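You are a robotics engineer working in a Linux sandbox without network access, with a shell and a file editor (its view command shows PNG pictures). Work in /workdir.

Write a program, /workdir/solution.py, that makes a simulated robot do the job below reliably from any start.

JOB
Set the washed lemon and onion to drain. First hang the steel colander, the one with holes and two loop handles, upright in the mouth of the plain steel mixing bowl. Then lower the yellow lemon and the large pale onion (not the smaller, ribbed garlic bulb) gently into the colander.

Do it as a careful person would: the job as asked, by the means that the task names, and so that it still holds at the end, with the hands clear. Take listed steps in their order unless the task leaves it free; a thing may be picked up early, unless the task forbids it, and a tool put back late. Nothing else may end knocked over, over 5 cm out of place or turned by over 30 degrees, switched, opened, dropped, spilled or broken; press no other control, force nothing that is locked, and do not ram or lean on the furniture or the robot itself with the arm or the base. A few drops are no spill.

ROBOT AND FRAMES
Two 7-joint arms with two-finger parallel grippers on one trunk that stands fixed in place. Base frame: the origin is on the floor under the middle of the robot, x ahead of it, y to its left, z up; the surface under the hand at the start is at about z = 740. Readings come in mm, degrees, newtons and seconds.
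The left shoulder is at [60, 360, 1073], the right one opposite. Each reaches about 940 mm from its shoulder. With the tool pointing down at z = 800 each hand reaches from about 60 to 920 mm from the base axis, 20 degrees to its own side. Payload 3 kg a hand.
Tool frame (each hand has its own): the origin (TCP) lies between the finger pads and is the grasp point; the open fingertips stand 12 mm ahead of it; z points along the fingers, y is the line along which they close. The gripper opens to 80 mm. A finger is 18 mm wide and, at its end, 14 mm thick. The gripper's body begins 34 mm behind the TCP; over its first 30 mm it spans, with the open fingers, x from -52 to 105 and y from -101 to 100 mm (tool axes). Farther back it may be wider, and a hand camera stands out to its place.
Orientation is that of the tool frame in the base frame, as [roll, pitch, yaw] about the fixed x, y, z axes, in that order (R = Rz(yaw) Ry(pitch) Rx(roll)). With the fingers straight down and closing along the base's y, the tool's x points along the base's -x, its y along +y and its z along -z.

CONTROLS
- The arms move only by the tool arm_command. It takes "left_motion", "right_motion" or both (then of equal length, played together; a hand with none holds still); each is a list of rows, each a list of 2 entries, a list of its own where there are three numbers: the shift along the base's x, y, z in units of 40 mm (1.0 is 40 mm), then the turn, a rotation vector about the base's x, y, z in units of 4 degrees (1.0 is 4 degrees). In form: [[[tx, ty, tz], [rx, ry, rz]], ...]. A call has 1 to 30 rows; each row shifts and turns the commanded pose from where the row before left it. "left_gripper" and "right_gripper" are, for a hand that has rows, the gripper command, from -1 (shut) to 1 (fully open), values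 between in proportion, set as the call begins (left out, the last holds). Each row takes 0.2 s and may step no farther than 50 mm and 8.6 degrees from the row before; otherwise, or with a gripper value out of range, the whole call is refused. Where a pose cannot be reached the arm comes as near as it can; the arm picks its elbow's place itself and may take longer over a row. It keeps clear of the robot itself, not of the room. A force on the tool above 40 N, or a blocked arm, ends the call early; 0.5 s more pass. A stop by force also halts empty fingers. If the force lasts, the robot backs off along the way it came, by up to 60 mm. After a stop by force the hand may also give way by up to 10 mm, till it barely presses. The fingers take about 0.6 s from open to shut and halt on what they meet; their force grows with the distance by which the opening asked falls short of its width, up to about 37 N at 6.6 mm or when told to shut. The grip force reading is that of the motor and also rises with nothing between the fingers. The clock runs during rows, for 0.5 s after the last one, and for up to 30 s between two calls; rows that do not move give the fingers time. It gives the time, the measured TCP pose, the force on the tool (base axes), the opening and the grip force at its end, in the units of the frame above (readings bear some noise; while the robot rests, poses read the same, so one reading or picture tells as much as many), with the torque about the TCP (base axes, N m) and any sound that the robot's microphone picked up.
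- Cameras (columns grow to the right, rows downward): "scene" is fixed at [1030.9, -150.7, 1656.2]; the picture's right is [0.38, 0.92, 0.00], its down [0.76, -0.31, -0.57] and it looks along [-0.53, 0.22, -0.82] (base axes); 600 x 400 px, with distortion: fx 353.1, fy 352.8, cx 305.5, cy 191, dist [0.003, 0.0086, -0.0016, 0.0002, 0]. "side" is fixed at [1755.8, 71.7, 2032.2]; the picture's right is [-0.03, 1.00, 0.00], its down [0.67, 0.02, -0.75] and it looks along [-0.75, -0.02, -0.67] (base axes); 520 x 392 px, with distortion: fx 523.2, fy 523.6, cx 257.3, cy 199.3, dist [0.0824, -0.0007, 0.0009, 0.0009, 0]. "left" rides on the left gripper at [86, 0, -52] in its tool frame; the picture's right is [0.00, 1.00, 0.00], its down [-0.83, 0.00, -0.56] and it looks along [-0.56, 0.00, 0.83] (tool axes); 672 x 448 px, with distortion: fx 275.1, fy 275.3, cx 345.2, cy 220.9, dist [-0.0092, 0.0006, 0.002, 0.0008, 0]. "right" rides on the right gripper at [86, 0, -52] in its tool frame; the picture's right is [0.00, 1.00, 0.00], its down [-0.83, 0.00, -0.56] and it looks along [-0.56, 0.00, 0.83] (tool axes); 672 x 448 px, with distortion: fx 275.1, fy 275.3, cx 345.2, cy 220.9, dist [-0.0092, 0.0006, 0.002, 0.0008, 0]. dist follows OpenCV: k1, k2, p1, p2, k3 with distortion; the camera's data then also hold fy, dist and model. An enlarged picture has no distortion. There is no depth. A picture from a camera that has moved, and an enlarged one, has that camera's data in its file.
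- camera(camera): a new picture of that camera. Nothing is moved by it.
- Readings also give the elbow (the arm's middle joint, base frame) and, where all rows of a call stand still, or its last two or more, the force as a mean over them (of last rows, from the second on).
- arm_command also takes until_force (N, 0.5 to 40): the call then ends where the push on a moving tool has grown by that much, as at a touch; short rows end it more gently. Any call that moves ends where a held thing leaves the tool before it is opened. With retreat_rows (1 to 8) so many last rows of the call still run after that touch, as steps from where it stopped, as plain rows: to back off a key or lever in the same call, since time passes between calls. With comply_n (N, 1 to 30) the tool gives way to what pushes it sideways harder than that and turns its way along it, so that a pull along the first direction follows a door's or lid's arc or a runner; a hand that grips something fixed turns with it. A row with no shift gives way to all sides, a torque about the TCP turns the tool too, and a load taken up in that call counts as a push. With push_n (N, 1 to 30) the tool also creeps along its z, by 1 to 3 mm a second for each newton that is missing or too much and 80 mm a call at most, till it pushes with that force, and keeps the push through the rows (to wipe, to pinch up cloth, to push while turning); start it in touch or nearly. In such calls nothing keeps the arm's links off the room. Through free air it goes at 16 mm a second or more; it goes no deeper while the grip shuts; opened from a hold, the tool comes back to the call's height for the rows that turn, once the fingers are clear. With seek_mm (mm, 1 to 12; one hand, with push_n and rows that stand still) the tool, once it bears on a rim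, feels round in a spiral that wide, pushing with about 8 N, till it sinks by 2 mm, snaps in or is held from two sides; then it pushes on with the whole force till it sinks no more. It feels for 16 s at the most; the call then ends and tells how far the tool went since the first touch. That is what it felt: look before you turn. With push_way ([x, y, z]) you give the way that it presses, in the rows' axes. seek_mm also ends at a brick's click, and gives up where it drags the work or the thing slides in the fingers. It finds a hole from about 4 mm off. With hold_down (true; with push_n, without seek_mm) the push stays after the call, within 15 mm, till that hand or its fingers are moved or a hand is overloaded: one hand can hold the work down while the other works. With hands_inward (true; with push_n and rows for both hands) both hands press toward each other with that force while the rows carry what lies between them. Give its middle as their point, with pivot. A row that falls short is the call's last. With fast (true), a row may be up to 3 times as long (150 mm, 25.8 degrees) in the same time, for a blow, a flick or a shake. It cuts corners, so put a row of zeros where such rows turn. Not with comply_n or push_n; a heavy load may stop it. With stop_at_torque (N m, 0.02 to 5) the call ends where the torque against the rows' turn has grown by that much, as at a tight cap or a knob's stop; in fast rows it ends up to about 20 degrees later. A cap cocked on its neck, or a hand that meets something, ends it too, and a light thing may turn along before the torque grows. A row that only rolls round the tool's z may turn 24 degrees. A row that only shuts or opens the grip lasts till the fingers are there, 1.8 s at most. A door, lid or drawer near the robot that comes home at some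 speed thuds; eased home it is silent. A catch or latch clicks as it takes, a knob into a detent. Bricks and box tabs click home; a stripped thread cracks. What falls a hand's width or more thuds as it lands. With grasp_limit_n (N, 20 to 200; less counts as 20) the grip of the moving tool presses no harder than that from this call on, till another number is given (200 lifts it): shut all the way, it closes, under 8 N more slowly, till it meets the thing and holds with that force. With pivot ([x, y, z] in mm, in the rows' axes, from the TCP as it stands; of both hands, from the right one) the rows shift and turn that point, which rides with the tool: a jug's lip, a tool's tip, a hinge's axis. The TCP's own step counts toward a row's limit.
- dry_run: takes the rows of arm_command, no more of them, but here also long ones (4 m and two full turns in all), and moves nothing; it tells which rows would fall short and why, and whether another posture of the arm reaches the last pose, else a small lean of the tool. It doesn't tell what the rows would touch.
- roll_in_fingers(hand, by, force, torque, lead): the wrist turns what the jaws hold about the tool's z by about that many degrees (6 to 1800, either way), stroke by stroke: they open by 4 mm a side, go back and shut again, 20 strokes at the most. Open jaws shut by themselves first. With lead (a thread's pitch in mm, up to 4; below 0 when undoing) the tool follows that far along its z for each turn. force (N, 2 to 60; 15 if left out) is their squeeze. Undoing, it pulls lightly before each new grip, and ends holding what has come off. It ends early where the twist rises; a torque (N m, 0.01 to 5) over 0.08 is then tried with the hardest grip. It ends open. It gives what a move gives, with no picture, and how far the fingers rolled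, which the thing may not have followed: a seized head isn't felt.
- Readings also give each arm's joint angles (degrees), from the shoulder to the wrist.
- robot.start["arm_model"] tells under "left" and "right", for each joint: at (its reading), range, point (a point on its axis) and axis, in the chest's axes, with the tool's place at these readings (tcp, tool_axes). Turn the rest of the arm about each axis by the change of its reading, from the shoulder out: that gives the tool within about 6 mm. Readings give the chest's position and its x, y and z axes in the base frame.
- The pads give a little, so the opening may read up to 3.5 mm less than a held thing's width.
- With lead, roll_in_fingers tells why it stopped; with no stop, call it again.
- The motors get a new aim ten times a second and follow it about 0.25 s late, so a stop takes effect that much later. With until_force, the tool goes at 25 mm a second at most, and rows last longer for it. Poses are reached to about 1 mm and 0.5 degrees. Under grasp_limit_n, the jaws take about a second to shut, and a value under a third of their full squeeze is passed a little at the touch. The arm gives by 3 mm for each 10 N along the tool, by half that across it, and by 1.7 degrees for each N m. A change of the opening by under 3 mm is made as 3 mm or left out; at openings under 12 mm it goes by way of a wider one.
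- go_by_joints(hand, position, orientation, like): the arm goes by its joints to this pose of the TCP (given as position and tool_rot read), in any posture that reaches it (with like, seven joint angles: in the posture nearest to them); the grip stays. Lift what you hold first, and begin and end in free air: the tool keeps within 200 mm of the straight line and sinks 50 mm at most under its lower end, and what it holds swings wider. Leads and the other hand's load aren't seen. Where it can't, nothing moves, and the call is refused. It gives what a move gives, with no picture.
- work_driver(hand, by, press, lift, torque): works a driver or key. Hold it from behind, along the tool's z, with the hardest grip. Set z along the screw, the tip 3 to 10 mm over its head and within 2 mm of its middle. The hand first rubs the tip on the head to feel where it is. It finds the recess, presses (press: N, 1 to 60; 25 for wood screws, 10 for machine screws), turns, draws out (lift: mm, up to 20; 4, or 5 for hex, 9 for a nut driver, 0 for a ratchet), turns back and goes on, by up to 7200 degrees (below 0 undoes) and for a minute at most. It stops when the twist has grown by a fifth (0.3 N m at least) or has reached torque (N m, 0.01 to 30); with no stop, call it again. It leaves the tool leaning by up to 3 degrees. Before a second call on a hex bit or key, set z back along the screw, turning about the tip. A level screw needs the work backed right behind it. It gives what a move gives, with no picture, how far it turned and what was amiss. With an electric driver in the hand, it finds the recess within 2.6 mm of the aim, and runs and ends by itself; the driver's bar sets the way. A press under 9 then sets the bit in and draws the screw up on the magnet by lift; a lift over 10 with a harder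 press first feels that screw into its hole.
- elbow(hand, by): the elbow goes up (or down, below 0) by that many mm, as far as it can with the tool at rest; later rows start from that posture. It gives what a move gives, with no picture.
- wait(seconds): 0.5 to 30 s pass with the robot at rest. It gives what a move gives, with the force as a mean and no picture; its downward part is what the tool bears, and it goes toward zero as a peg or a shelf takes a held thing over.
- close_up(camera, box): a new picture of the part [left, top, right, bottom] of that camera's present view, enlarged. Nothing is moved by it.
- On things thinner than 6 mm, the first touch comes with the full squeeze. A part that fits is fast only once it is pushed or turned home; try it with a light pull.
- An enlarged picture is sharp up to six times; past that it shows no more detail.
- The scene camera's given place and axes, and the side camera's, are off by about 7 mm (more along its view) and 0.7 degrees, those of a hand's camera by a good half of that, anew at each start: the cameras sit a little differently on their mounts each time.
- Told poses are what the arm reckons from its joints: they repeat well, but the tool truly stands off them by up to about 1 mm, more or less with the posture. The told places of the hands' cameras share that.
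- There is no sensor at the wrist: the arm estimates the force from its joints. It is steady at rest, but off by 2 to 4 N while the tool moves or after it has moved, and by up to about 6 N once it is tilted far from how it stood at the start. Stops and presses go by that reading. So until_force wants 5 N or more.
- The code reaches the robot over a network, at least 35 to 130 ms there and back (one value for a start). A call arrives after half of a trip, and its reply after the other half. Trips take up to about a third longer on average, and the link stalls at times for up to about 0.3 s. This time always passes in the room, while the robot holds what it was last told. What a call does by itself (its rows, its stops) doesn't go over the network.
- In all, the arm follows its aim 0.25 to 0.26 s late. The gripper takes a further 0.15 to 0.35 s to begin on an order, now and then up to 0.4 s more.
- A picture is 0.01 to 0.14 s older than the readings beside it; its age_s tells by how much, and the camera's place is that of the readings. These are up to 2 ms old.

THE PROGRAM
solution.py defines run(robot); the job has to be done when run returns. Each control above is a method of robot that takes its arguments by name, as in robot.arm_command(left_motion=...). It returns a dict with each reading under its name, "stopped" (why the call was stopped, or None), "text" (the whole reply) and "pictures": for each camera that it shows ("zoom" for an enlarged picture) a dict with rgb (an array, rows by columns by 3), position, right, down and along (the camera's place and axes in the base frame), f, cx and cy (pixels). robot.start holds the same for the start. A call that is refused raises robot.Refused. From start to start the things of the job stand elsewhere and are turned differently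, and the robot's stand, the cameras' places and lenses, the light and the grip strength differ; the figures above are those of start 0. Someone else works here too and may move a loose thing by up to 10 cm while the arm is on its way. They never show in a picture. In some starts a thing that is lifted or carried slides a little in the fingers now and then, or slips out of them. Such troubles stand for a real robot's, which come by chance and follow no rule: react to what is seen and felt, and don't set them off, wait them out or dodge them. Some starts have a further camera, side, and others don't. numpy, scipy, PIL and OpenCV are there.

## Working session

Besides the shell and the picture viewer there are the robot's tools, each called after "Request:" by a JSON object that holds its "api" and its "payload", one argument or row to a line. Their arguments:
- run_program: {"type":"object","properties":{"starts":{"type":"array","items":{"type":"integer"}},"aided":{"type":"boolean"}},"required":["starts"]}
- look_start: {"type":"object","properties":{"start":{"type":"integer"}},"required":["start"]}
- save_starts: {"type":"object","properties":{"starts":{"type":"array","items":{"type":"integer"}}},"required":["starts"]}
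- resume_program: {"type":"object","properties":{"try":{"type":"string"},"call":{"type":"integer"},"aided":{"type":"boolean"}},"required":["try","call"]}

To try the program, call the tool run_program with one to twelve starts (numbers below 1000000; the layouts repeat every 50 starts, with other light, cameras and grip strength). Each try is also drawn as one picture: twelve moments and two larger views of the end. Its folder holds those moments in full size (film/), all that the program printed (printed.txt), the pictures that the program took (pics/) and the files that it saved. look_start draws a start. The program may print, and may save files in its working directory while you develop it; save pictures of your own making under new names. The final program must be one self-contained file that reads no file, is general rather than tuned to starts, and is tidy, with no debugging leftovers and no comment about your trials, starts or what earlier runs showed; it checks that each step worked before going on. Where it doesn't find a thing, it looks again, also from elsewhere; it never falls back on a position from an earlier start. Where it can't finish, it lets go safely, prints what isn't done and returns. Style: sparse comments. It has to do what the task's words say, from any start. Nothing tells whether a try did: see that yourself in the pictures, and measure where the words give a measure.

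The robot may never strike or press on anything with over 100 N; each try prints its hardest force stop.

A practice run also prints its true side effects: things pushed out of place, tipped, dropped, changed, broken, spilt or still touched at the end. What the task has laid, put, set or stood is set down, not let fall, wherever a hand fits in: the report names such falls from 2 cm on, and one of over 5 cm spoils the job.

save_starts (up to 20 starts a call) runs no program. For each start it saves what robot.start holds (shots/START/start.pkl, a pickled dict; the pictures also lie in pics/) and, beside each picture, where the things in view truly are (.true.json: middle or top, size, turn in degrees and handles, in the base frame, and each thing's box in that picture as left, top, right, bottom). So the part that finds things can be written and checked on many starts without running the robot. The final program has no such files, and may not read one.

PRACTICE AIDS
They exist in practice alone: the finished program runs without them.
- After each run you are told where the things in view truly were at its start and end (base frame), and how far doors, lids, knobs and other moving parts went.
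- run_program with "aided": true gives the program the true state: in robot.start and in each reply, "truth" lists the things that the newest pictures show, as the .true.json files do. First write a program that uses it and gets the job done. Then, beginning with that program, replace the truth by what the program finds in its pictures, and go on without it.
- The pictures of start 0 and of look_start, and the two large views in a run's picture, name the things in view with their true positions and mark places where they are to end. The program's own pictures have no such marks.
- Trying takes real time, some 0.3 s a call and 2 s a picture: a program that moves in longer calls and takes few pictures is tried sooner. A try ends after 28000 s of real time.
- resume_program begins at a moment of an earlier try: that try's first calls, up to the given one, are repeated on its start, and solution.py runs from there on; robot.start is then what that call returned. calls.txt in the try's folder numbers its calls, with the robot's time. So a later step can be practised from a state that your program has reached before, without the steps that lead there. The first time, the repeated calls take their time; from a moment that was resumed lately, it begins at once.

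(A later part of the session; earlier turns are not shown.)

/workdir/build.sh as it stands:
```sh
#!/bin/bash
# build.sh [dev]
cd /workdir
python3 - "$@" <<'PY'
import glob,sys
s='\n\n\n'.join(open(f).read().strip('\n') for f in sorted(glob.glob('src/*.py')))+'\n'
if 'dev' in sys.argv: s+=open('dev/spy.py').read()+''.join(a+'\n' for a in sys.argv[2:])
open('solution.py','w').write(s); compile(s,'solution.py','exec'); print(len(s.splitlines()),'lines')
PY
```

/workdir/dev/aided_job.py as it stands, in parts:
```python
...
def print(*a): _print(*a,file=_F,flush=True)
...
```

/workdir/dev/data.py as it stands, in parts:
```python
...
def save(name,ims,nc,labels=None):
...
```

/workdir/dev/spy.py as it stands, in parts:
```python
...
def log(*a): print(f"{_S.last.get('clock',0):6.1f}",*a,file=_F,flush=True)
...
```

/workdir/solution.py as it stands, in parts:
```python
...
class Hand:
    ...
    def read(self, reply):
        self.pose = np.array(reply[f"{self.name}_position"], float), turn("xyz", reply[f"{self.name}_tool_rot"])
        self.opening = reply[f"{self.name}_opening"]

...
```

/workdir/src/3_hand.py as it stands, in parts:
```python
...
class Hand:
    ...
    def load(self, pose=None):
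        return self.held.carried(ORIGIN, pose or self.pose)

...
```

```bash
cd /workdir && cat src/3_hand.py src/4_plan.py
```

```text
def backed(pose, distance):
    return pose[0] - distance * pose[1][:, 2], pose[1]


def shifted(pose, shift):
    return pose[0] + shift, pose[1]


def camera_pose(eye, target, yaw):
    """The pose whose camera stands at eye and sees target clear of the fingers."""
    rotation = spin(swing(unit(eye - target))) @ turn("z", yaw) @ turn("y", 26) @ DOWN
    return eye - rotation @ CAMERA_MOUNT, rotation


class Hand:
    """One arm with its gripper and camera. pose is where the TCP is, aim where it was told to be."""

    def __init__(self, robot, name):
        self.robot, self.name, self.camera = robot, name, Camera()
        self.side = 1 if name == "left" else -1
        start = robot.start
        joint = np.array(start["arm_model"][name]["point"][1])
        self.shoulder = np.array(start["chest position"]) + joint @ np.array(start["chest axes"])
        self.read(start)
        self.aim = self.pose
        self.held = self.taken_at = self.taken_width = None

    def read(self, reply):
        self.pose = np.array(reply[f"{self.name}_position"], float), turn("xyz", reply[f"{self.name}_tool_rot"])
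        self.opening = reply[f"{self.name}_opening"]

    def look(self):
        return View(self.robot.camera(camera=self.name)["pictures"][self.name], self.camera, self.pose, self.opening)

    def mid_yaw(self, position):
        return bearing(position - self.shoulder) - 45 * self.side

    def split(self, pose):
        """A pose's yaw, within the wrist's range, its lean, and how far the yaw is off mid-range."""
        lean = swing(-pose[1][:, 2])
        off = wrap(bearing(spin(-lean) @ -pose[1][:, 0]) - self.mid_yaw(pose[0]))
        return self.mid_yaw(pose[0]) + off, lean, abs(off)

    def wrist(self, pose):
        along = pose[1][..., 2]
        flange = pose[0] - 207 * along
        back = self.shoulder - flange
        return flange + 88 * unit(back - (back * along).sum(-1, keepdims=True) * along)

    def overreach(self, pose):
        """By how much the wrist would be too near to the shoulder or too far from it."""
        distance = np.linalg.norm(self.wrist(pose) - self.shoulder, axis=-1)
        return np.maximum(WRIST_RANGE[0] - distance, distance - WRIST_RANGE[1])

    def within_reach(self, pose):
        """The pose, drawn back along the tool if the arm is too short for it."""
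        arm = self.wrist(pose) - self.shoulder
        return backed(pose, max(0.0, np.linalg.norm(arm) + 0.5 - WRIST_RANGE[1]) / max(unit(arm) @ pose[1][:, 2], 0.5))

    def may_reach(self, pose):
        return self.overreach(pose) < 0 and self.split(pose)[2] < WRIST_TURN

    def rows(self, poses, step, step_angle, ease):
        rows, last = [], self.aim
        for goal in poses:
            begin = last
            (yaw0, lean0, _), (yaw1, lean1, _) = self.split(begin), self.split(goal)
            size = max(np.linalg.norm(goal[0] - begin[0]) / step,
                       (abs(yaw1 - yaw0) + np.linalg.norm(lean1 - lean0)) / step_angle)
            paces = np.ones(max(1, int(np.ceil(size))))
            if ease and size > 1:
                paces = np.r_[0.4, paces, 0.4]
            for s in np.cumsum(paces) / paces.sum():
                pose = (begin[0] + s * (goal[0] - begin[0]),
                        spin(lean0 + s * (lean1 - lean0)) @ turn("z", yaw0 + s * (yaw1 - yaw0)) @ DOWN)
                rows.append([((pose[0] - last[0]) / 40).tolist(), (spin_of(pose[1] @ last[1].T) / 4).tolist()])
                last = pose
        return rows

    def reaches(self, *poses):
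        if not all(self.may_reach(pose) for pose in poses):
            return False
        try:
            reply = self.robot.dry_run(**{f"{self.name}_motion": self.rows(poses, 400, 45, False)})
        except self.robot.Refused:
            return False
        return "fall short" not in reply["text"]

    def is_at(self, pose):
        return alike(self.pose, pose, 3, 2.5)

    def command(self, rows, opening=None, **options):
        if opening is not None:
            options[f"{self.name}_gripper"] = min(opening, 80) / 40 - 1
        reply = self.robot.arm_command(**{f"{self.name}_motion": rows}, **options)
        self.read(reply)
        if reply["stopped"]:
            self.aim = self.pose
        return not reply["stopped"]

    def move(self, *poses, step=35.0, **options):
        """Go through the poses; tells whether the last was reached without a stop."""
        for _ in range(2):
            rows = self.rows(poses, step, 7.5, "until_force" not in options)
            if not all(self.command(rows[first:first + 30], **options) for first in range(0, len(rows), 30)):
                return False
            if self.is_at(poses[-1]):
                self.aim = poses[-1]
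                return True
            self.aim, poses = self.pose, poses[-1:]
        return False

    def aloft(self, pose):
        """The pose raised into the free air over the things on the table, with room for a colander to sag."""
        height = TABLE + (282 if self.held and self.held.kind == "colander" else 200)
        return shifted(pose, max(0.0, height - pose[0][2]) * UP)

    def travel(self, pose, **options):
        way = [self.aloft(end) for end in (self.aim, pose) if self.aloft(end)[0][2] > end[0][2] + 5]
        return self.move(*way, pose, step=25 if self.held else 38, **options)

    def park(self):
        rest = self.shoulder + [320, 70 * self.side, 50], DOWN
        if not self.is_at(rest):
            self.travel(rest)

    def grip(self, opening, **options):
        self.command([[[0, 0, 0], [0, 0, 0]]] * 5, opening, **options)

    def take(self, thing):
        """Shut on a thing, given in the tool frame; open again if the opening shows that it isn't held."""
        opening = self.opening
        self.held, self.taken_at = thing, self.aim
        self.grip(0, grasp_limit_n=GRIPS[thing.kind][2])
        self.taken_width = self.opening
        if not self.holds():
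            self.held = None
            self.grip(opening)
        return self.holds()

    def holds(self):
        return self.held is not None and GRIPS[self.held.kind][0] < self.opening < GRIPS[self.held.kind][1]

    def load(self, pose=None):
        return self.held.carried(ORIGIN, pose or self.pose)

    def release_opening(self):
        return 26 if self.held.kind == "colander" else min(80, self.opening + 10)

    def release(self):
        self.grip(self.release_opening() if self.holds() else 40)
        self.held = None
        self.move(backed(self.aim, 30), step=8)

    def put_back(self):
        if self.holds():
            self.travel(shifted(self.taken_at, 80 * UP))
            self.move(shifted(self.aim, (self.taken_at[0][2] - self.aim[0][2]) * UP), step=3, until_force=5)
        self.release()
@dataclass(order=True)
class Plan:
    """A pose for a hand, with the opening for a grip or, for a release, how much lower it may feel its way.

    A tug is a grip that is only good for drawing a fruit nearer.
    """
    cost: float
    pose: tuple = field(compare=False)
    opening: float = 0.0
    depth: float = 0.0
    tug: bool = False


def strain(hand, pose):
    """A cost for coming near the ends of the arm's reach or of the wrist's turn."""
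    off = hand.split(pose)[2]
    return max(0, hand.overreach(pose) + 60) / 3 + off / 12 + max(0, off - 110)


def overhang(pose):
    """A cost for holding the colander by a side that is near the table's front edge."""
    return max(0.0, 480 - pose[0][0]) / 4


def box_edges(boxes, spacing):
    points = []
    for box in boxes:
        ticks = [np.linspace(low, high, int(np.ceil((high - low) / spacing)) + 1) for low, high in box]
        grid = np.stack(np.meshgrid(*ticks), -1).reshape(-1, 3)
        points.append(grid[((grid == box[:, 0]) | (grid == box[:, 1])).sum(1) >= 2])
    return np.vstack(points)


def hand_gaps(hand, pose, opening, points, arm_radius=68):
    """Each point's distance from the hand on its way in along its z, and from the forearm with its wrist motor."""
    boxes = np.vstack([hand_boxes(opening), [WRIST_BOX]])
    boxes[:, 2, 0] = -260
    local = ((points - pose[0]) @ pose[1])[:, None]
    beyond = np.maximum(boxes[..., 0] - local, local - boxes[..., 1])
    gaps = (np.linalg.norm(np.maximum(beyond, 0), axis=2) + np.minimum(beyond.max(2), 0)).min(1)
    wrist = hand.wrist(pose)
    forearm = unit(hand.shoulder + 150 * UP - wrist)
    motor = wrist + 80 * hand.side * unit(np.cross(forearm, pose[1][:, 2]))
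    for end, length in ((wrist, 300), (motor, 120)):
        nearest = end + np.clip((points - end) @ forearm, 0, length)[:, None] * forearm
        gaps = np.minimum(gaps, np.linalg.norm(points - nearest, axis=1) - arm_radius)
    return gaps


def lowest(pose, opening):
    return pose[0][2] + (hand_boxes(opening) * pose[1][2][:, None]).min(2).sum(1).min()


def plan_pinches(hand, colander, bowl):
    """Pinches of the colander's wall, clear of its handles and with the flange behind the pads."""
    plans, solid = [], bowl.surface()
    for angle, flip in product(np.arange(0, 360, 10.0), (90, -90)):
        off_side = abs(wrap(angle - 90, 180))
        pose = (colander.ring(98.0, -11.5, angle),
                colander.frame @ turn("z", angle) @ turn("y", WALL_SLOPE) @ turn("z", flip) @ DOWN)
        if off_side > 50 or not hand.may_reach(pose) or lowest(pose, 36) < TABLE + 8:
            continue
        gap = min(hand_gaps(hand, pose, opening, solid).min() for opening in (36, 3))
        hangs = plan_hangs(hand, colander.carried(pose, ORIGIN), pose, bowl)
        if gap > 0 and hangs:
            cost = off_side / 2 + max(0, 30 - gap) - pose[0][2] + strain(hand, pose) + overhang(pose)
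            plans.append(Plan(cost + hangs[0].cost / 2, pose, opening=36))
    return plans


def plan_hangs(hand, held, start, bowl):
    """Poses that hold the colander in the bowl's mouth, as low as the outer finger allows."""
    plans = []
    outward = unit(-held.centre @ held.frame * [1, 1, 0])
    dip = spin(HANG_DIP * np.cross(outward, UP))
    for angle in range(0, 360, 10):
        rotation = turn("z", angle) @ dip @ held.frame.T
        pose = (bowl.centre + NESTED_RISE * UP - rotation @ held.centre, rotation)
        pose = shifted(pose, max(0.0, bowl.centre[2] + 2 - lowest(pose, 3)) * UP)
        if hand.may_reach(pose):
            swivel = abs(hand.split(pose)[0] - hand.split(start)[0])
            plans.append(Plan(strain(hand, pose) + overhang(pose) + swivel / 4, pose))
    return sorted(plans)


def crowding(hand, pose, opening, solid, clutter, arm_radius=68):
    """A cost for coming near other things. It is infinite where the solid ones might be touched."""
    gap = hand_gaps(hand, pose, opening, solid, arm_radius).min()
    if gap < 2:
        return np.inf
    return max(0, 15 - gap) ** 2 / 4 + 2 * np.sqrt(np.clip(8 - hand_gaps(hand, pose, opening, clutter), 0, 20).sum())


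def plan_grasps(hand, fruit, solid, clutter):
    """Grasps of a fruit round its widest part. For the onion the hand leans, to clear its pointed top."""
    lemon = fruit.kind == "lemon"
    pitches = (-30, -15, 0, 12, 22, 30, 38) if lemon else (-44, -36, -30, 30, 35, 38)
    plans = []
    for yaw, pitch, roll in product(range(0, 360, 10), pitches, (0, -8, 8, -15, 15, -21, 21)):
        if lemon:
            askew = abs(wrap(yaw - bearing(fruit.frame[:, 0]), 180))
            opening, depth = min(80, 74 + askew / 5), 1.0 + np.hypot(pitch, roll) / 15
            cost = askew ** 2 / 40 + abs(pitch) / 4 + abs(roll) / 2
        else:
            opening, depth = 80, np.interp(abs(pitch), (30, 35, 38), (9.0, 5.5, 4.5))
            cost = 3 * depth + abs(pitch - 10) / 6 + abs(roll) / 2
        rotation = turn("z", yaw) @ turn("y", pitch) @ turn("x", roll) @ DOWN
        pose = (fruit.centre - depth * rotation[:, 2], rotation)
        headroom = lowest(pose, opening) - TABLE - max(0.0, fruit.rise - 5)
        if cost < 80 and headroom > 2.5 and hand.may_reach(pose):
            cost += max(0, 8 - headroom) + hand.split(pose)[2] / 12 + max(0, hand.overreach(pose) + 14)
            plans.append(Plan(cost + crowding(hand, pose, opening, solid, clutter), pose, opening=opening))
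    return plans


def tugged(hand, pose, middle):
    """The pose after a tug at the fruit with that middle. The hand straightens up, so the wrist rises."""
    inward = heading(bearing(hand.shoulder - middle))
    rotation = spin(TUG_ANGLE * np.cross(inward, UP))
    return middle + TUG_WAY * inward + 2 * UP + rotation @ (pose[0] - middle), rotation @ pose[1]


def plan_tugs(hand, fruit, solid, clutter):
    """Fingertip grips at the arm's full stretch, with the pads as near to the fruit's widest part as they get."""
    away = fruit.centre - hand.shoulder
    goal = fruit.centre - TUG_WAY * heading(bearing(away))
    if not 880 < np.linalg.norm(away) < 980 or flat(solid - goal).min() < 45:
        return []
    plans = []
    for lean, aside, yaw in product(range(27, 43, 3), range(-30, 31, 10), range(0, 360, 10)):
        rotation = spin(lean * heading(bearing(away) + aside - 90)) @ turn("z", yaw) @ DOWN
        widest = abs(unit(rotation[:, 1] @ fruit.shape) @ fruit.shape @ rotation)
        # With the fruit close to the farther finger, the wrist stays nearer to the shoulder.
        slack = max(0.0, 35.5 - widest[1]) * np.sign(away @ rotation[:, 1])
        for along, across in product((-12, -6, 0, 6, 12), {0.0, slack}):
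            pose = hand.within_reach((fruit.centre - rotation @ [along, across, 11], rotation))
            off_pad = abs((fruit.centre - pose[0]) @ rotation - [0, 0, 3]) + widest - 8
            miss = np.linalg.norm(np.maximum(off_pad[::2], 0))
            headroom = lowest(pose, 80) - TABLE
            if miss < 14 and 2 * widest[1] < GRIPS[fruit.kind][1] - 2 and headroom > 3 and hand.may_reach(pose):
                cost = 50 + 5 * miss + abs(across) / 2 + max(0, 8 - headroom) + hand.split(pose)[2] / 12
                ends = pose, tugged(hand, pose, fruit.centre)
                cost += max(crowding(hand, end, 80, solid, clutter, arm_radius=57) for end in ends)
                plans.append(Plan(cost, pose, opening=80, tug=True))
    return plans


def resting_heights(points, inside, margin):
    """How high sets of points must be lifted to clear the colander and the fruit inside, in its frame."""
    ground = np.interp(flat(points) + margin, *WALLS["colander"].T) + margin
    for fruit in inside:
        half, turned = FRUITS[fruit.kind] + margin, turn("z", bearing(fruit.frame[:, 0]))
        cap = 1 - (((points - fruit.centre) @ turned[:, :2] / half[:2]) ** 2).sum(-1)
        ground = np.maximum(ground, np.where(cap > 0, fruit.centre[2] + half[2] * np.sqrt(abs(cap)), -np.inf))
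    return (ground - points[..., 2]).max(-1)


def plan_releases(hand, colander, inside):
    """Poses that bring the held fruit lowest into the colander.

    The hand is as wide as the colander, so it has to lean: one end dips in, the other stays over the rim.
    A first fruit goes to one side, to leave room for the second.
    """
    inside = [fruit.carried((colander.centre, colander.frame), ORIGIN) for fruit in inside]
    body = box_edges(hand_boxes(hand.release_opening() + 5), 6) - hand.held.centre
    skin = hand.held.surface() - hand.held.centre
    mid_yaw = hand.mid_yaw(colander.centre) - bearing(colander.frame[:, 0])
    yaw_now = hand.split(hand.aim)[0] - hand.mid_yaw(colander.centre)
    limits = np.array([50, 50, WRIST_TURN - 20, 24, 24])
    random = np.random.default_rng(0)
    trials = random.uniform(-limits, limits, (2000, 5))
    for spread in (0.12, 0.08, 0.05, 0.03, 0.02, 0.01):
        local = turn("ZXY", trials[:, 2:] + [mid_yaw, 0, 0]) @ DOWN
        places = np.c_[trials[:, :2], np.zeros(len(trials))]
        rest = resting_heights(places[:, None] + skin @ local.swapaxes(1, 2), inside, 0.0)
        limit = resting_heights(places[:, None] + body @ local.swapaxes(1, 2), inside, 3.0)
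        middles = colander.place(places + np.outer(np.maximum(rest, limit), UP))
        rotations = colander.frame @ local
        positions = middles - rotations @ hand.held.centre
        costs = (middles[:, 2] + np.maximum(limit - rest, 0) / 4 + flat(trials[:, 3:]) / 10
                 + abs(trials[:, 2] - yaw_now) / 50 + np.maximum(hand.overreach((positions, rotations)) + 20, 0)
                 + (0 if inside else np.maximum(35 - flat(places), 0)))
        best = np.argsort(costs)[:60]
        nearby = np.repeat(trials[best], 8, 0) + spread * limits * random.normal(size=(480, 5))
        trials = np.clip(np.vstack([trials[best], nearby]), -limits, limits)
    depths = np.clip(rest - limit + 3, 3, 10)
    return [Plan(costs[i], (positions[i], rotations[i]), depth=depths[i]) for i in best[::6]]
```

```bash
cd /workdir && cat src/5_job.py; sed -n 120,135p runs/043_start254/calls.txt; cat runs/043_start254/printed.txt | tail; ls runs/043_start254 runs/043_start254/pics | head -80
```

```text
def reachable(hand, plans, way_in):
    """The first of the best few plans whose pose the hand can reach along way_in(pose), or None."""
    return next((plan for plan in plans[:25] if hand.reaches(*way_in(plan.pose))), None)


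class Job:
    """The two hands and what they know.

    seen holds each thing as it was last seen, inside the fruit in the colander, and failed the grips that didn't take.
    bowl_place is where the bowl stood before a falling colander could knock it.
    """

    def __init__(self, robot):
        self.hands = Hand(robot, "left"), Hand(robot, "right")
        self.seen, self.inside, self.failed = {}, [], []
        self.todo = ["colander", *FRUITS]
        self.tries = dict.fromkeys(self.todo, 0)
        self.bowl_place = None

    def other(self, hand):
        return self.hands[hand is self.hands[0]]

    def in_bowl(self, thing):
        return thing.kind == "colander" and flat(thing.centre - self.seen["bowl"].centre) < 130

    def look_from(self, hand, poses):
        self.other(hand).park()
        pose = next((pose for pose in poses if hand.reaches(pose)), None)
        return hand.look() if pose and hand.travel(pose, opening=80) else None

    def look_down(self, hand, centre, back, yaw):
        """A view from over centre and at least back nearer to the shoulder, with the wrist turned inward by yaw."""
        outward = bearing(centre - hand.shoulder)
        eyes = [centre + 330 * UP - distance * heading(outward) for distance in range(back, back + 300, 50)]
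        return self.look_from(hand, [camera_pose(eye, centre, outward - yaw * hand.side) for eye in eyes])

    def search(self):
        """Views of the table from one lookout after another, each with the place it looks at."""
        for (eye, target), hand in product(LOOKOUTS, self.hands):
            eye, target = np.array([eye, target]) * [1, hand.side, 1] + TABLE * UP
            view = self.look_from(hand, [camera_pose(eye, target, 0)])
            if view:
                yield view, target

    def survey(self):
        things = [thing for view, target in islice(self.search(), 2) for kind in HEIGHTS
                  for thing in sightings(view, standing(kind, target), 400)]
        self.seen = {thing.kind: thing for thing in sorted(things, key=lambda thing: thing.score)}

    def leads(self, kind):
        if kind in self.seen:
            yield from [self.seen[kind]] * 2
        for view, target in self.search():
            yield from sightings(view, standing(kind, target), 400)

    def examine(self, lead):
        """Note the thing near the lead as views from above show it. Gives those views, or None if it isn't there."""
        hand = min(self.hands, key=lambda hand: flat(hand.shoulder - lead.centre))
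        above = self.look_down(hand, lead.centre, 0, 15)
        guess = above and likeliest(above, lead, 130)
        aslant = guess and self.look_down(hand, guess.centre, 130, -45)
        if not aslant:
            return None
        views = [above, aslant]
        in_bowl = self.in_bowl(guess)
        if not hand.camera.calibrated and not in_bowl and guess.kind in LIPS and is_steel(above, guess):
            views += filter(None, [self.look_down(hand, guess.centre, 0, 85)])
            calibrate(views, guess)
        thing = recognise(views, guess, in_bowl)
        if thing:
            self.seen[thing.kind] = thing
        return thing and views

    def locate(self, kind):
        """Find a thing and look at it closely. Gives the views."""
        for lead in self.leads(kind):
            views = self.examine(lead)
            if views:
                return views
        raise Unfinished(f"the {kind} is nowhere to be seen")

    def check(self):
        """Look at the colander and note what is still to do."""
        views = self.locate("colander")
        colander, bowl = self.seen["colander"], self.seen["bowl"]
        in_bowl = self.in_bowl(colander)
        hangs = in_bowl and abs(colander.centre[2] - bowl.centre[2] - NESTED_RISE) < 6 and colander.tilt < MOST_TILT
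        if hangs:
            self.seen["bowl"] = standing("bowl", colander.centre)
        self.inside = fruit_in(views, colander, filter(self.tries.get, FRUITS)) if in_bowl else []
        self.todo = ["colander"] * (not hangs) + [kind for kind in FRUITS if kind not in {f.kind for f in self.inside}]
        return views

    def plan_grips(self, thing, views):
        """For each hand, its safe grips on the thing, the best first. Those like one that failed come last."""
        if thing.kind == "colander":
            plans = {hand: plan_pinches(hand, thing, self.seen["bowl"]) for hand in self.hands}
        else:
            neighbours = [fruit for kind in self.todo if kind in FRUITS and kind != thing.kind
                          for fruit in sightings(views[0], standing(kind, thing.centre), 220)]
            solid = np.vstack([each.surface() for each in [self.seen["bowl"], self.seen["colander"], *neighbours]])
            solid = np.vstack([solid[flat(solid - thing.centre) < 420][::2], solid[:1]])
            clutter = find_clutter(views, thing)
            plans = {hand: plan_tugs(hand, thing, solid, clutter) for hand in self.hands}
            if "colander" not in self.todo:
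                plans = {hand: tugs + plan_grasps(hand, thing, solid, clutter) for hand, tugs in plans.items()}
        for plan in chain(*plans.values()):
            plan.cost += 100 * sum(alike(plan.pose, pose, 25, 20) for pose in self.failed)
        return {hand: sorted(plan for plan in own if plan.cost < np.inf) for hand, own in plans.items()}

    def approach(self, hand, thing, pose, opening):
        """Close in on a grip, with a look at each stage. Gives the thing in the tool frame, or None if it has moved."""
        planned, stages = thing, STAGES[thing.kind]
        freedom = LYING if thing.kind in FRUITS else STANDING
        if not hand.travel(backed(pose, stages[0]), opening=opening):
            return None
        for distance, nearer in zip(stages, stages[1:]):
            found = fit([hand.look()], thing, freedom)
            if found.score < 0.5 or found.distance(planned) > 9:
                return None
            pose = hand.within_reach(shifted(pose, found.centre - thing.centre))
            thing = replace(thing, centre=found.centre)
            if not hand.move(backed(pose, distance), backed(pose, nearer), step=5, until_force=7):
                return None
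        found = fit([hand.look()], thing, freedom)
        return thing.carried(pose, ORIGIN) if found.score > 0.25 and found.distance(thing) < 9 else None

    def pick_up(self, thing, views):
        """Take a thing that the views have just shown. Gives the hand that holds it, or None."""
        plans, back = self.plan_grips(thing, views), STAGES[thing.kind][0]
        for hand in sorted(filter(plans.get, plans), key=lambda hand: (not hand.camera.calibrated, plans[hand][0])):
            self.other(hand).park()
            plan = reachable(hand, plans[hand], lambda pose: (hand.aloft(backed(pose, back)), backed(pose, back), pose))
            if plan:
                break
        else:
            print(f"There is no safe grip on the {thing.kind} as things lie.")
            # The other fruit may be in the way.
            if thing.kind in FRUITS:
                self.todo.sort(key=lambda kind: kind == thing.kind)
            return None
        held = self.approach(hand, thing, plan.pose, plan.opening)
        if not (held and hand.take(held)):
            self.failed.append(plan.pose)
            hand.move(backed(plan.pose, back), step=15)
            return None
        if plan.tug:
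            if hand.move(tugged(hand, hand.aim, hand.load().centre), step=5):
                self.seen[thing.kind] = standing(thing.kind, hand.load().centre)
            hand.release()
            return None
        away = (thing.centre - self.seen["bowl"].centre) * [1, 1, 0]
        away = unit(away) * max(0.0, 185 - flat(away)) if thing.kind in FRUITS else 0
        hand.move(shifted(hand.aim, 12 * UP), shifted(hand.aim, 60 * UP + away), step=8)
        return hand

    def draw_near(self, kind):
        """Tug at a fruit that lies far out, while the bowl is empty and leaves the forearm more room."""
        for _ in range(2):
            far = all(np.linalg.norm(hand.shoulder - self.seen[kind].centre) > FAR_OUT for hand in self.hands)
            views = far and self.examine(self.seen[kind])
            if not views:
                return
            self.pick_up(self.seen[kind], views)

    def watch(self, hand, vessel):
        """A view of the vessel from the hand that doesn't carry, with the carrying one masked out."""
        watcher, target = self.other(hand), vessel.centre + 25 * UP
        poses = [camera_pose(target + 365 * UP - distance * heading(-yaw * watcher.side), target, -yaw * watcher.side)
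                 for distance, yaw in product((420, 350), (100, 80, 60))]
        if not watcher.is_at(poses[0]):
            pose = next((pose for pose in poses if watcher.reaches(pose)), watcher.aim)
            watcher.travel(pose)
        view = watcher.look()
        for box in np.vstack([hand_boxes(hand.opening), [WRIST_BOX]]):
            view.hide(corners(box, hand.pose))
        return view

    def unchanged(self, hand, kind, high):
        """Whether the load and the vessel of that kind are seen where they were taken to be. Notes any change."""
        felt = abs(hand.opening - hand.taken_width) > 0.7
        if high and not felt and in_place(hand.look().hide(hand.load().surface()), self.seen[kind]):
            return True
        side, own = self.watch(hand, self.seen[kind]), hand.look()
        load = slid(own if hand.held.kind in FRUITS else side, hand.load(), hand.pose, felt)
        if load:
            hand.held, hand.taken_width = load.carried(hand.pose, ORIGIN), hand.opening
        shift = drift(own.hide(hand.load().surface()), side.hide(hand.load().surface()), self.seen[kind], high)
        if shift is None:
            return False
        for thing in (self.seen[kind], *self.inside):
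            thing.centre = thing.centre + shift
        return not load and not shift.any()

    def draw_bowl_back(self, hand):
        """Slide a knocked bowl back by the colander that the hand holds in it. Tells whether there was need."""
        bowl, place, begin = self.seen["bowl"], self.bowl_place, hand.pose[0]
        self.bowl_place = None
        if place is None or flat(place - bowl.centre) < 35:
            return False
        way = (place - bowl.centre) * [1, 1, 0]
        lag = 30 * unit(way)
        hand.move(shifted(hand.aim, way + lag), step=4, until_force=15)
        self.seen["bowl"] = standing("bowl", bowl.centre + hand.pose[0] - begin - lag)
        hand.move(shifted(hand.pose, 40 * UP - lag), step=5)
        return True

    def lower(self, hand, kind, plan, slack):
        """Bring the load down into the vessel of that kind. Tells whether it ends within slack of the plan's height."""
        pose = plan.pose
        if not (hand.travel(hand.aloft(pose)) and self.unchanged(hand, kind, high=True)):
            return False
        if not (hand.move(shifted(pose, 30 * UP), step=5, until_force=8) and self.unchanged(hand, kind, high=False)):
            return False
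        hand.move(shifted(pose, -plan.depth * UP), step=2, until_force=5)
        return hand.holds() and hand.pose[0][2] - pose[0][2] < slack

    def deliver(self, hand):
        """Lower the load into its vessel and let go; if that fails, put it back."""
        kind = "bowl" if hand.held.kind == "colander" else "colander"
        for attempt in range(TRIES):
            if not hand.holds():
                break
            plans = (plan_hangs(hand, hand.held, hand.aim, self.seen[kind]) if kind == "bowl"
                     else plan_releases(hand, self.seen[kind], self.inside))
            plan = reachable(hand, plans, lambda pose: (hand.aloft(pose), pose))
            if not plan:
                break
            if self.lower(hand, kind, plan, 8 + 3 * attempt) and not (kind == "bowl" and self.draw_bowl_back(hand)):
                self.seen[hand.held.kind] = hand.load()
                hand.release()
                return
            hand.grip(0)
        dropped = not hand.holds()
        if dropped:
            print(f"The {hand.held.kind} slipped out of the fingers.")
        load = hand.load() if dropped else hand.load(hand.taken_at)
        self.seen[load.kind] = standing(load.kind, load.centre)
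        hand.put_back()
        if kind == "bowl":
            if dropped and self.bowl_place is None:
                self.bowl_place = self.seen["bowl"].centre
            self.examine(self.seen["bowl"])

    def work(self):
        self.survey()
        self.locate("bowl")
        views = self.check()
        for kind in FRUITS:
            if kind in self.seen and "colander" in self.todo:
                self.draw_near(kind)
        while self.todo:
            kind = self.todo[0]
            self.tries[kind] += 1
            if self.tries[kind] > TRIES:
                raise Unfinished(f"{TRIES} tries at the {kind} failed")
            if kind in FRUITS:
                views = self.locate(kind)
            carrier = self.pick_up(self.seen[kind], views)
            if carrier:
                self.deliver(carrier)
            if carrier or kind == "colander":
                views = self.check()

    def clear_hands(self):
        for hand in sorted(self.hands, key=lambda hand: hand.held is None):
            if hand.held:
                hand.put_back()
            hand.park()


def run(robot):
    job = Job(robot)
    try:
        job.work()
        print("The colander hangs in the bowl, with the lemon and the onion in it.")
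    except (Unfinished, robot.Refused) as trouble:
        print(f"Not done: placing the {', the '.join(job.todo)}, because {trouble}.")
    finally:
        job.clear_hands()
120 200.1 s camera
121 204.8 s arm_command
122 204.8 s dry_run
123 209.2 s arm_command
124 209.2 s camera
125 209.3 s camera
126 213.7 s arm_command
127 213.7 s camera
128 214.7 s arm_command
129 216.5 s arm_command
130 220.8 s arm_command
131 220.9 s dry_run
132 223.8 s arm_command
133 223.9 s camera
134 224.1 s dry_run
135 227.6 s arm_command
The colander slipped out of the fingers.
The colander hangs in the bowl, with the lemon and the onion in it.
runs/043_start254:
calls.txt
dev.txt
film
film.png
log.pkl
pics
printed.txt
solution.py

runs/043_start254/pics:
000_left.json
000_left.png
000_right.json
000_right.png
000_scene.json
000_scene.png
000_side.json
000_side.png
004_left.json
004_left.png
009_right.json
009_right.png
013_right.json
013_right.png
016_right.json
016_right.png
020_right.json
020_right.png
025_left.json
025_left.png
028_left.json
028_left.png
032_left.json
032_left.png
035_left.json
035_left.png
039_left.json
039_left.png
044_left.json
044_left.png
047_left.json
047_left.png
052_right.json
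052_right.png
056_right.json
056_right.png
058_right.json
058_right.png
068_right.json
068_right.png
074_right.json
074_right.png
078_right.json
078_right.png
083_left.json
083_left.png
087_left.json
087_left.png
092_right.json
092_right.png
094_right.json
094_right.png
097_right.json
097_right.png
103_right.json
103_right.png
109_left.json
109_left.png
110_right.json
110_right.png
112_right.json
112_right.png
120_right.json
120_right.png
123_right.json
123_right.png
126_right.json
126_right.png
130_right.json
```

```bash
cd /workdir && cat dev/spy.py | head -120; ls runs/043_start254/pics | grep png | tr '\n' ' '; ls runs/043_start254/film; python3 - <<'E'
import pickle
L=pickle.load(open('runs/043_start254/log.pkl','rb'))
print(type(L), L.keys() if hasattr(L,'keys') else len(L))
E
```

```text
# ---------------- development only ----------------
import pickle, time, traceback
np.set_printoptions(precision=1,suppress=True,linewidth=200)
_F=open('dev.txt','w'); _S=None
def log(*a): print(f"{_S.last.get('clock',0):6.1f}",*a,file=_F,flush=True)
NAMES=dict(colander='colander',bowl='steel mixing bowl',lemon='lemon',onion='onion')
EMU={}
ONLY_HANG=False
class Spy:
    slip=None
    def __init__(s,robot):
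        s.r=robot; s.start=robot.start; s.Refused=robot.Refused; s.T={}; s.log=[]; s.tag='start'; s.last={}; s.take(robot.start); s.n=0
    def take(s,o):
        s.last.update({k:v for k,v in o.items() if k not in('pictures','truth','text')})
        for t in o.get('truth',[]): s.T[t['name']]=t
        for c,p in o.get('pictures',{}).items():
            if c in('left','right'): s.log.append(dict(tag=s.tag,cam=c,pic=p,read=dict(s.last),truth=o.get('truth')))
    def __getattr__(s,n):
        def f(**k):
            if n=='arm_command' and s.slip and s.slip[0].held:
                h,when=s.slip; key=h.name+'_motion'; rows=k.get(key); left=(when-s.last['clock'])/0.2
                if left<len(rows or k.get('left_motion') or k.get('right_motion'))+2:
                    s.slip=None; still=[[[0,0,0],[0,0,0]]]; i=int(np.clip(left,0,len(rows or [0])))
                    if rows and i: s.r.arm_command(**{**k,key:rows[:i]})
                    wide=14 if h.held.kind=='colander' else min(80,h.opening+7)
                    o=s.r.arm_command(**{key:((rows or [])[i:i+4]+still*6)[:6],h.name+'_gripper':wide/40-1})
                    o=s.r.arm_command(**{key:still*5,h.name+'_gripper':-1}); s.take(o); s.n+=3
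                    log('  EMULATED SLIP',h.held.kind,o[h.name+'_position'],o[h.name+'_opening'])
                    if rows: o['stopped']='emulated'; return o
            o=getattr(s.r,n)(**k); s.take(o); s.n+=1
            if n=='arm_command':
                h='left' if 'left_motion' in k else 'right'
                if o['stopped']: log('  STOP',s.n,h,o[h+'_position'],o[h+'_opening'],o['stopped'][:110])
                extra={a:b for a,b in o.items() if 'sound' in a or 'heard' in a or 'micro' in a}
                if extra: log('  SOUND',extra)
            if n=='dry_run' and 'fall short' in o['text']: log('  DRY',o['text'][:160].replace('\n',' '))
            return o
        return f
def show(t):
    if t is None: return 'None'
    s=f"{t.kind} {t.centre} s{t.score:.2f} tilt{t.tilt:.1f} yaw{bearing(t.frame[:,0]):.0f}"
    T=_S.T.get(NAMES[t.kind])
    if T: s+=f" | err {t.centre-np.array(T['centre'])-[0,0,dict(colander=55.3,bowl=54.5,onion=-10,lemon=0)[t.kind]]} yaw{wrap(bearing(t.frame[:,0])-T['yaw'],180):.0f} T{T.get('tilt')}"
    return s
def hook(owner,name,before=None,after=None):
    g=globals(); f=g[name] if owner is None else getattr(owner,name)
    def w(*a,**k):
        if before: before(*a,**k)
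        t=time.process_time(); r=f(*a,**k)
        if after: after(r,time.process_time()-t,*a,**k)
        return r
    if owner is None: g[name]=w
    else: setattr(owner,name,w)
def sp(h,p): y,l,o=h.split(p); return f'yaw{y:.0f} lean{l[:2]}'
def tag(t): _S.tag=t
def truth(): return ' '.join(f"{k[:3]}{_S.T[n]['centre']}t{_S.T[n].get('tilt')}" for k,n in NAMES.items() if n in _S.T)
hook(Job,'survey',lambda j:tag('survey'),lambda r,t,j:[log('survey',show(x)) for x in j.seen.values()])
hook(Job,'examine',lambda j,l:(tag('ex_'+l.kind),log('examine',l.kind,l.centre,'pic',len(_S.log))),lambda r,t,j,l:log('  ->',show(r and j.seen[l.kind]),f'{t:.1f}s'))
hook(None,'in_place',None,lambda r,t,v,x:log('in_place',r,f'{t:.1f}s'))
hook(Job,'draw_bowl_back',None,lambda r,t,j,h:r and log('DRAWN',j.seen['bowl'].centre,h.pose[0]))
hook(None,'calibrate',None,lambda r,t,v,g:log('  calib',v[0].camera.calibrated,spin_of(v[0].camera.twist),v[0].camera.mount-CAMERA_MOUNT))
hook(None,'has_holes',None,lambda r,t,view,vessel:_S.tag.startswith('ex') and log('  holes',r,round(float((lambda s:np.std(s-blur(s,3)))(np.log(sample(view.grey,view.project(plane_grid(vessel.place(-92*UP),vessel.frame,20,1.0)))))),4)))
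def _ck(r,t,j):
    log('check',j.todo,truth()); [log('  inside',show(f)) for f in j.inside]
    if ONLY_HANG and 'colander' not in j.todo: j.todo=[]
hook(Job,'check',None,_ck)
def _ap(j,h,t,p,o):
    tag('app_'+t.kind); log('approach',h.name,t.kind,p[0],sp(h,p),'pic',len(_S.log)); _S.verbose=True
def _ap2(r,t,*a): _S.verbose=False; log('  ->',r and r.centre)
hook(Job,'approach',_ap,_ap2)
Spy.verbose=False
hook(None,'fit',None,lambda r,t,*a,**k:_S.verbose and log('    fit',show(r)))
def _tk(r,t,h,th):
    log('take',r,h.opening,'call',_S.n,'force',_S.last[h.name+'_finger_force'],_S.last[h.name+'_force'],_S.last[h.name+'_joint angles']); tag('carry_'+th.kind)
    if r and th.kind in EMU: _S.slip=(h,_S.last['clock']+np.random.default_rng().uniform(*EMU.pop(th.kind)))
hook(Hand,'take',None,_tk)
def _un(j,h,k,high): tag('rev_'+h.held.kind); log('review',h.name,h.pose[0],h.opening,'pic',len(_S.log),'load',show(h.load()))
def _un2(r,t,*a,**k): _S.verbose=False; log('  ->',r)
hook(Job,'unchanged',_un,_un2)
hook(None,'slid',None,lambda r,t,*a:r and log('  SLID',show(r)))
hook(None,'drift',None,lambda r,t,o,s,v,c:(r is None or r.any()) and log('  DRIFT',r,'was',show(v)))
def _pl(r,t,h,*a): log('plans',len(r),f'{t:.1f}s',r and f'{h.name} c{r[0].cost:.0f} {r[0].pose[0]} {sp(h,r[0].pose)}')
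hook(None,'plan_releases',None,_pl)
hook(Job,'plan_grips',None,lambda r,t,*a:[(_pl(p,t,h),p[0].tug and log('  TUG plan')) for h,p in r.items() if p])
def _tg(h):
    if h.held and _S.T and h.held.kind in FRUITS and h.pose[0][2]<795: log('  TUGGED',h.opening,_S.last[h.name+'_force'],_S.last[h.name+'_joint angles'])
hook(Hand,'release',_tg)
def _rel(h):
    log('release',h.name,h.pose[0],h.opening,h.held and h.load().centre,'call',_S.n)
    if _S.T: tag('release'); h.look(); log('  truth',truth())
hook(Hand,'release',_rel)
hook(Hand,'put_back',lambda h:log('PUT BACK',h.holds()))
hook(Hand,'move',None,lambda r,t,h,*p,**k:r or log('  move failed',h.name,h.pose[0],'goal',p[-1][0],np.linalg.norm(spin_of(h.pose[1]@p[-1][1].T)).round(1)))
_run=run
def run(robot):
    global _S
    _S=Spy(robot)
    try: _run(_S)
    except BaseException: log(traceback.format_exc()); raise
    finally:
        log('END',_S.n,'calls',len(_S.log),'pics',truth()); pickle.dump(_S.log,open('log.pkl','wb'))
000_left.png 000_right.png 000_scene.png 000_side.png 004_left.png 009_right.png 013_right.png 016_right.png 020_right.png 025_left.png 028_left.png 032_left.png 035_left.png 039_left.png 044_left.png 047_left.png 052_right.png 056_right.png 058_right.png 068_right.png 074_right.png 078_right.png 083_left.png 087_left.png 092_right.png 094_right.png 097_right.png 103_right.png 109_left.png 110_right.png 112_right.png 120_right.png 123_right.png 126_right.png 130_right.png 134_right.png 137_right.png 139_right.png 145_right.png 149_left.png 150_right.png 153_right.png 159_right.png 163_right.png 166_right.png 169_right.png 173_right.png 175_right.png 177_right.png 184_right.png 188_left.png 189_right.png 192_right.png 199_right.png 202_right.png 00_0s.png
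01_23s.png
02_48s.png
03_70s.png
04_86s.png
05_104s.png
06_118s.png
07_148s.png
08_177s.png
09_214s.png
10_259s.png
11_295s.png
<class 'list'> 53
```

```bash
cd /workdir && grep -h "STOP" runs/04[0-3]_start*/dev.txt | cut -c1-200; grep -c . runs/04[0-3]_start*/dev.txt | wc -l
```

```text
  74.6   STOP 43 left [554.4, -104.3, 904.7] 5.0 stopped in row 26 (left hand): the force on the tool changed by as much as was asked; the commanded pose now l
  85.6   STOP 49 left [554.0, -106.0, 904.6] 5.0 stopped in row 26 (left hand): the force on the tool changed by as much as was asked; the commanded pose now l
  96.7   STOP 55 left [553.6, -105.4, 904.4] 5.0 stopped in row 26 (left hand): the force on the tool changed by as much as was asked; the commanded pose now l
 204.3   STOP 115 right [485.8, -153.6, 829.4] 72.4 stopped in row 17 (right hand): the force on the tool changed by as much as was asked; the commanded pose now 
  62.7   STOP 39 left [470.3, -186.1, 1020.6] 0.0 stopped in row 25 (left hand): the held thing left the tool; the commanded pose is now the measured one
 136.2   STOP 80 right [400.8, -204.6, 806.7] 54.5 stopped in row 17 (right hand): the force on the tool changed by as much as was asked; the commanded pose now 
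 154.8   STOP 82 right [434.8, -150.0, 824.5] 54.0 stopped in row 8 (right hand): the force on the tool changed by as much as was asked; the commanded pose now l
 197.3   STOP 114 right [491.7, -132.2, 813.6] 70.8 stopped in row 2 (right hand): the force on the tool changed by as much as was asked; the commanded pose now l
 214.7   STOP 128 right [483.7, -210.3, 811.3] 80.0 stopped in row 2 (right hand): the force on the tool passed its limit at 40 N (the readings are from after the
44
```

```bash
cd /workdir && python3 - <<'E'
from PIL import Image
d='runs/043_start254/'
fs=[d+'pics/149_left.png',d+'pics/150_right.png',d+'pics/153_right.png',d+'film/09_214s.png']
ims=[Image.open(f).convert('RGB').resize((672,448)) for f in fs]
W=Image.new('RGB',(1344,896))
for i,m in enumerate(ims): W.paste(m,((i%2)*672,(i//2)*448))
W.save('view/a.png')
E
sed -n 135,175p runs/043_start254/calls.txt | head -5
```

```text
135 227.6 s arm_command
136 227.7 s camera
137 228.6 s dry_run
138 231.8 s arm_command
139 231.8 s camera
```

View /workdir/view/a.png

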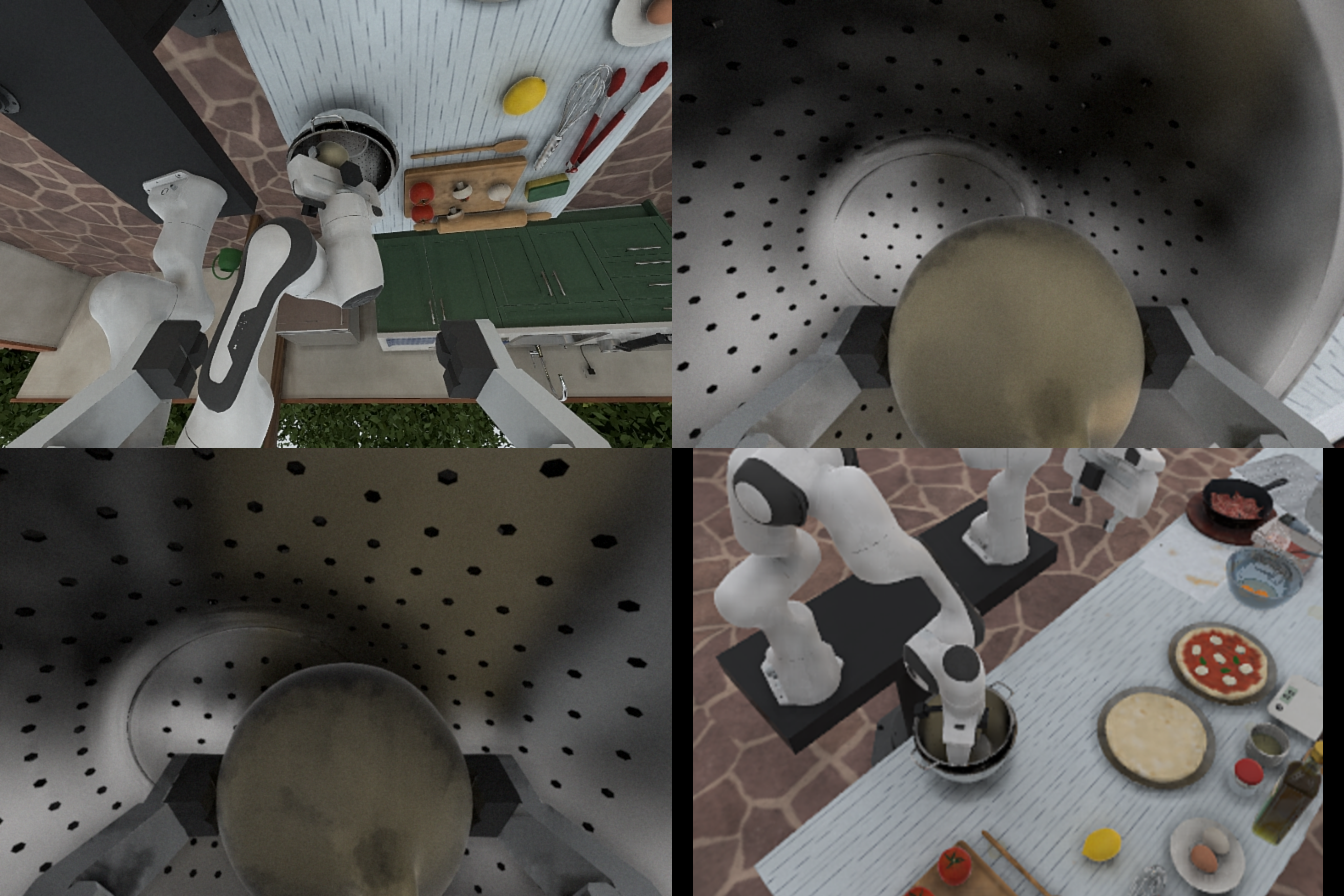

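```bash
cd /workdir && cp -r src old/src_d && ./build.sh && python3 - <<'E'
import ast,re
s=open('solution.py').read(); t=ast.parse(s)
print('max line',max(map(len,s.splitlines())))
defs=set()
for n in ast.walk(t):
    if isinstance(n,(ast.FunctionDef,ast.ClassDef)): defs.add(n.name)
for n in t.body:
    if isinstance(n,ast.Assign):
        for x in ast.walk(n.targets[0]):
            if isinstance(x,ast.Name): defs.add(x.id)
    if isinstance(n,(ast.Import,ast.ImportFrom)):
        for a in n.names: defs.add(a.asname or a.name)
print('unused',[d for d in defs if len(re.findall(r'\b'+d+r'\b',s))<2])
print([w for w in ('truth','open(','pickle','sleep','trial run','start 0') if w in s])
E
tail -15 solution.py
```

```text
1174 lines
max line 120
unused ['run']
[]
        for hand in sorted(self.hands, key=lambda hand: hand.held is None):
            if hand.held:
                hand.put_back()
            hand.park()


def run(robot):
    job = Job(robot)
    try:
        job.work()
        print("The colander hangs in the bowl, with the lemon and the onion in it.")
    except (Unfinished, robot.Refused) as trouble:
        print(f"Not done: placing the {', the '.join(job.todo)}, because {trouble}.")
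    finally:
        job.clear_hands()
```

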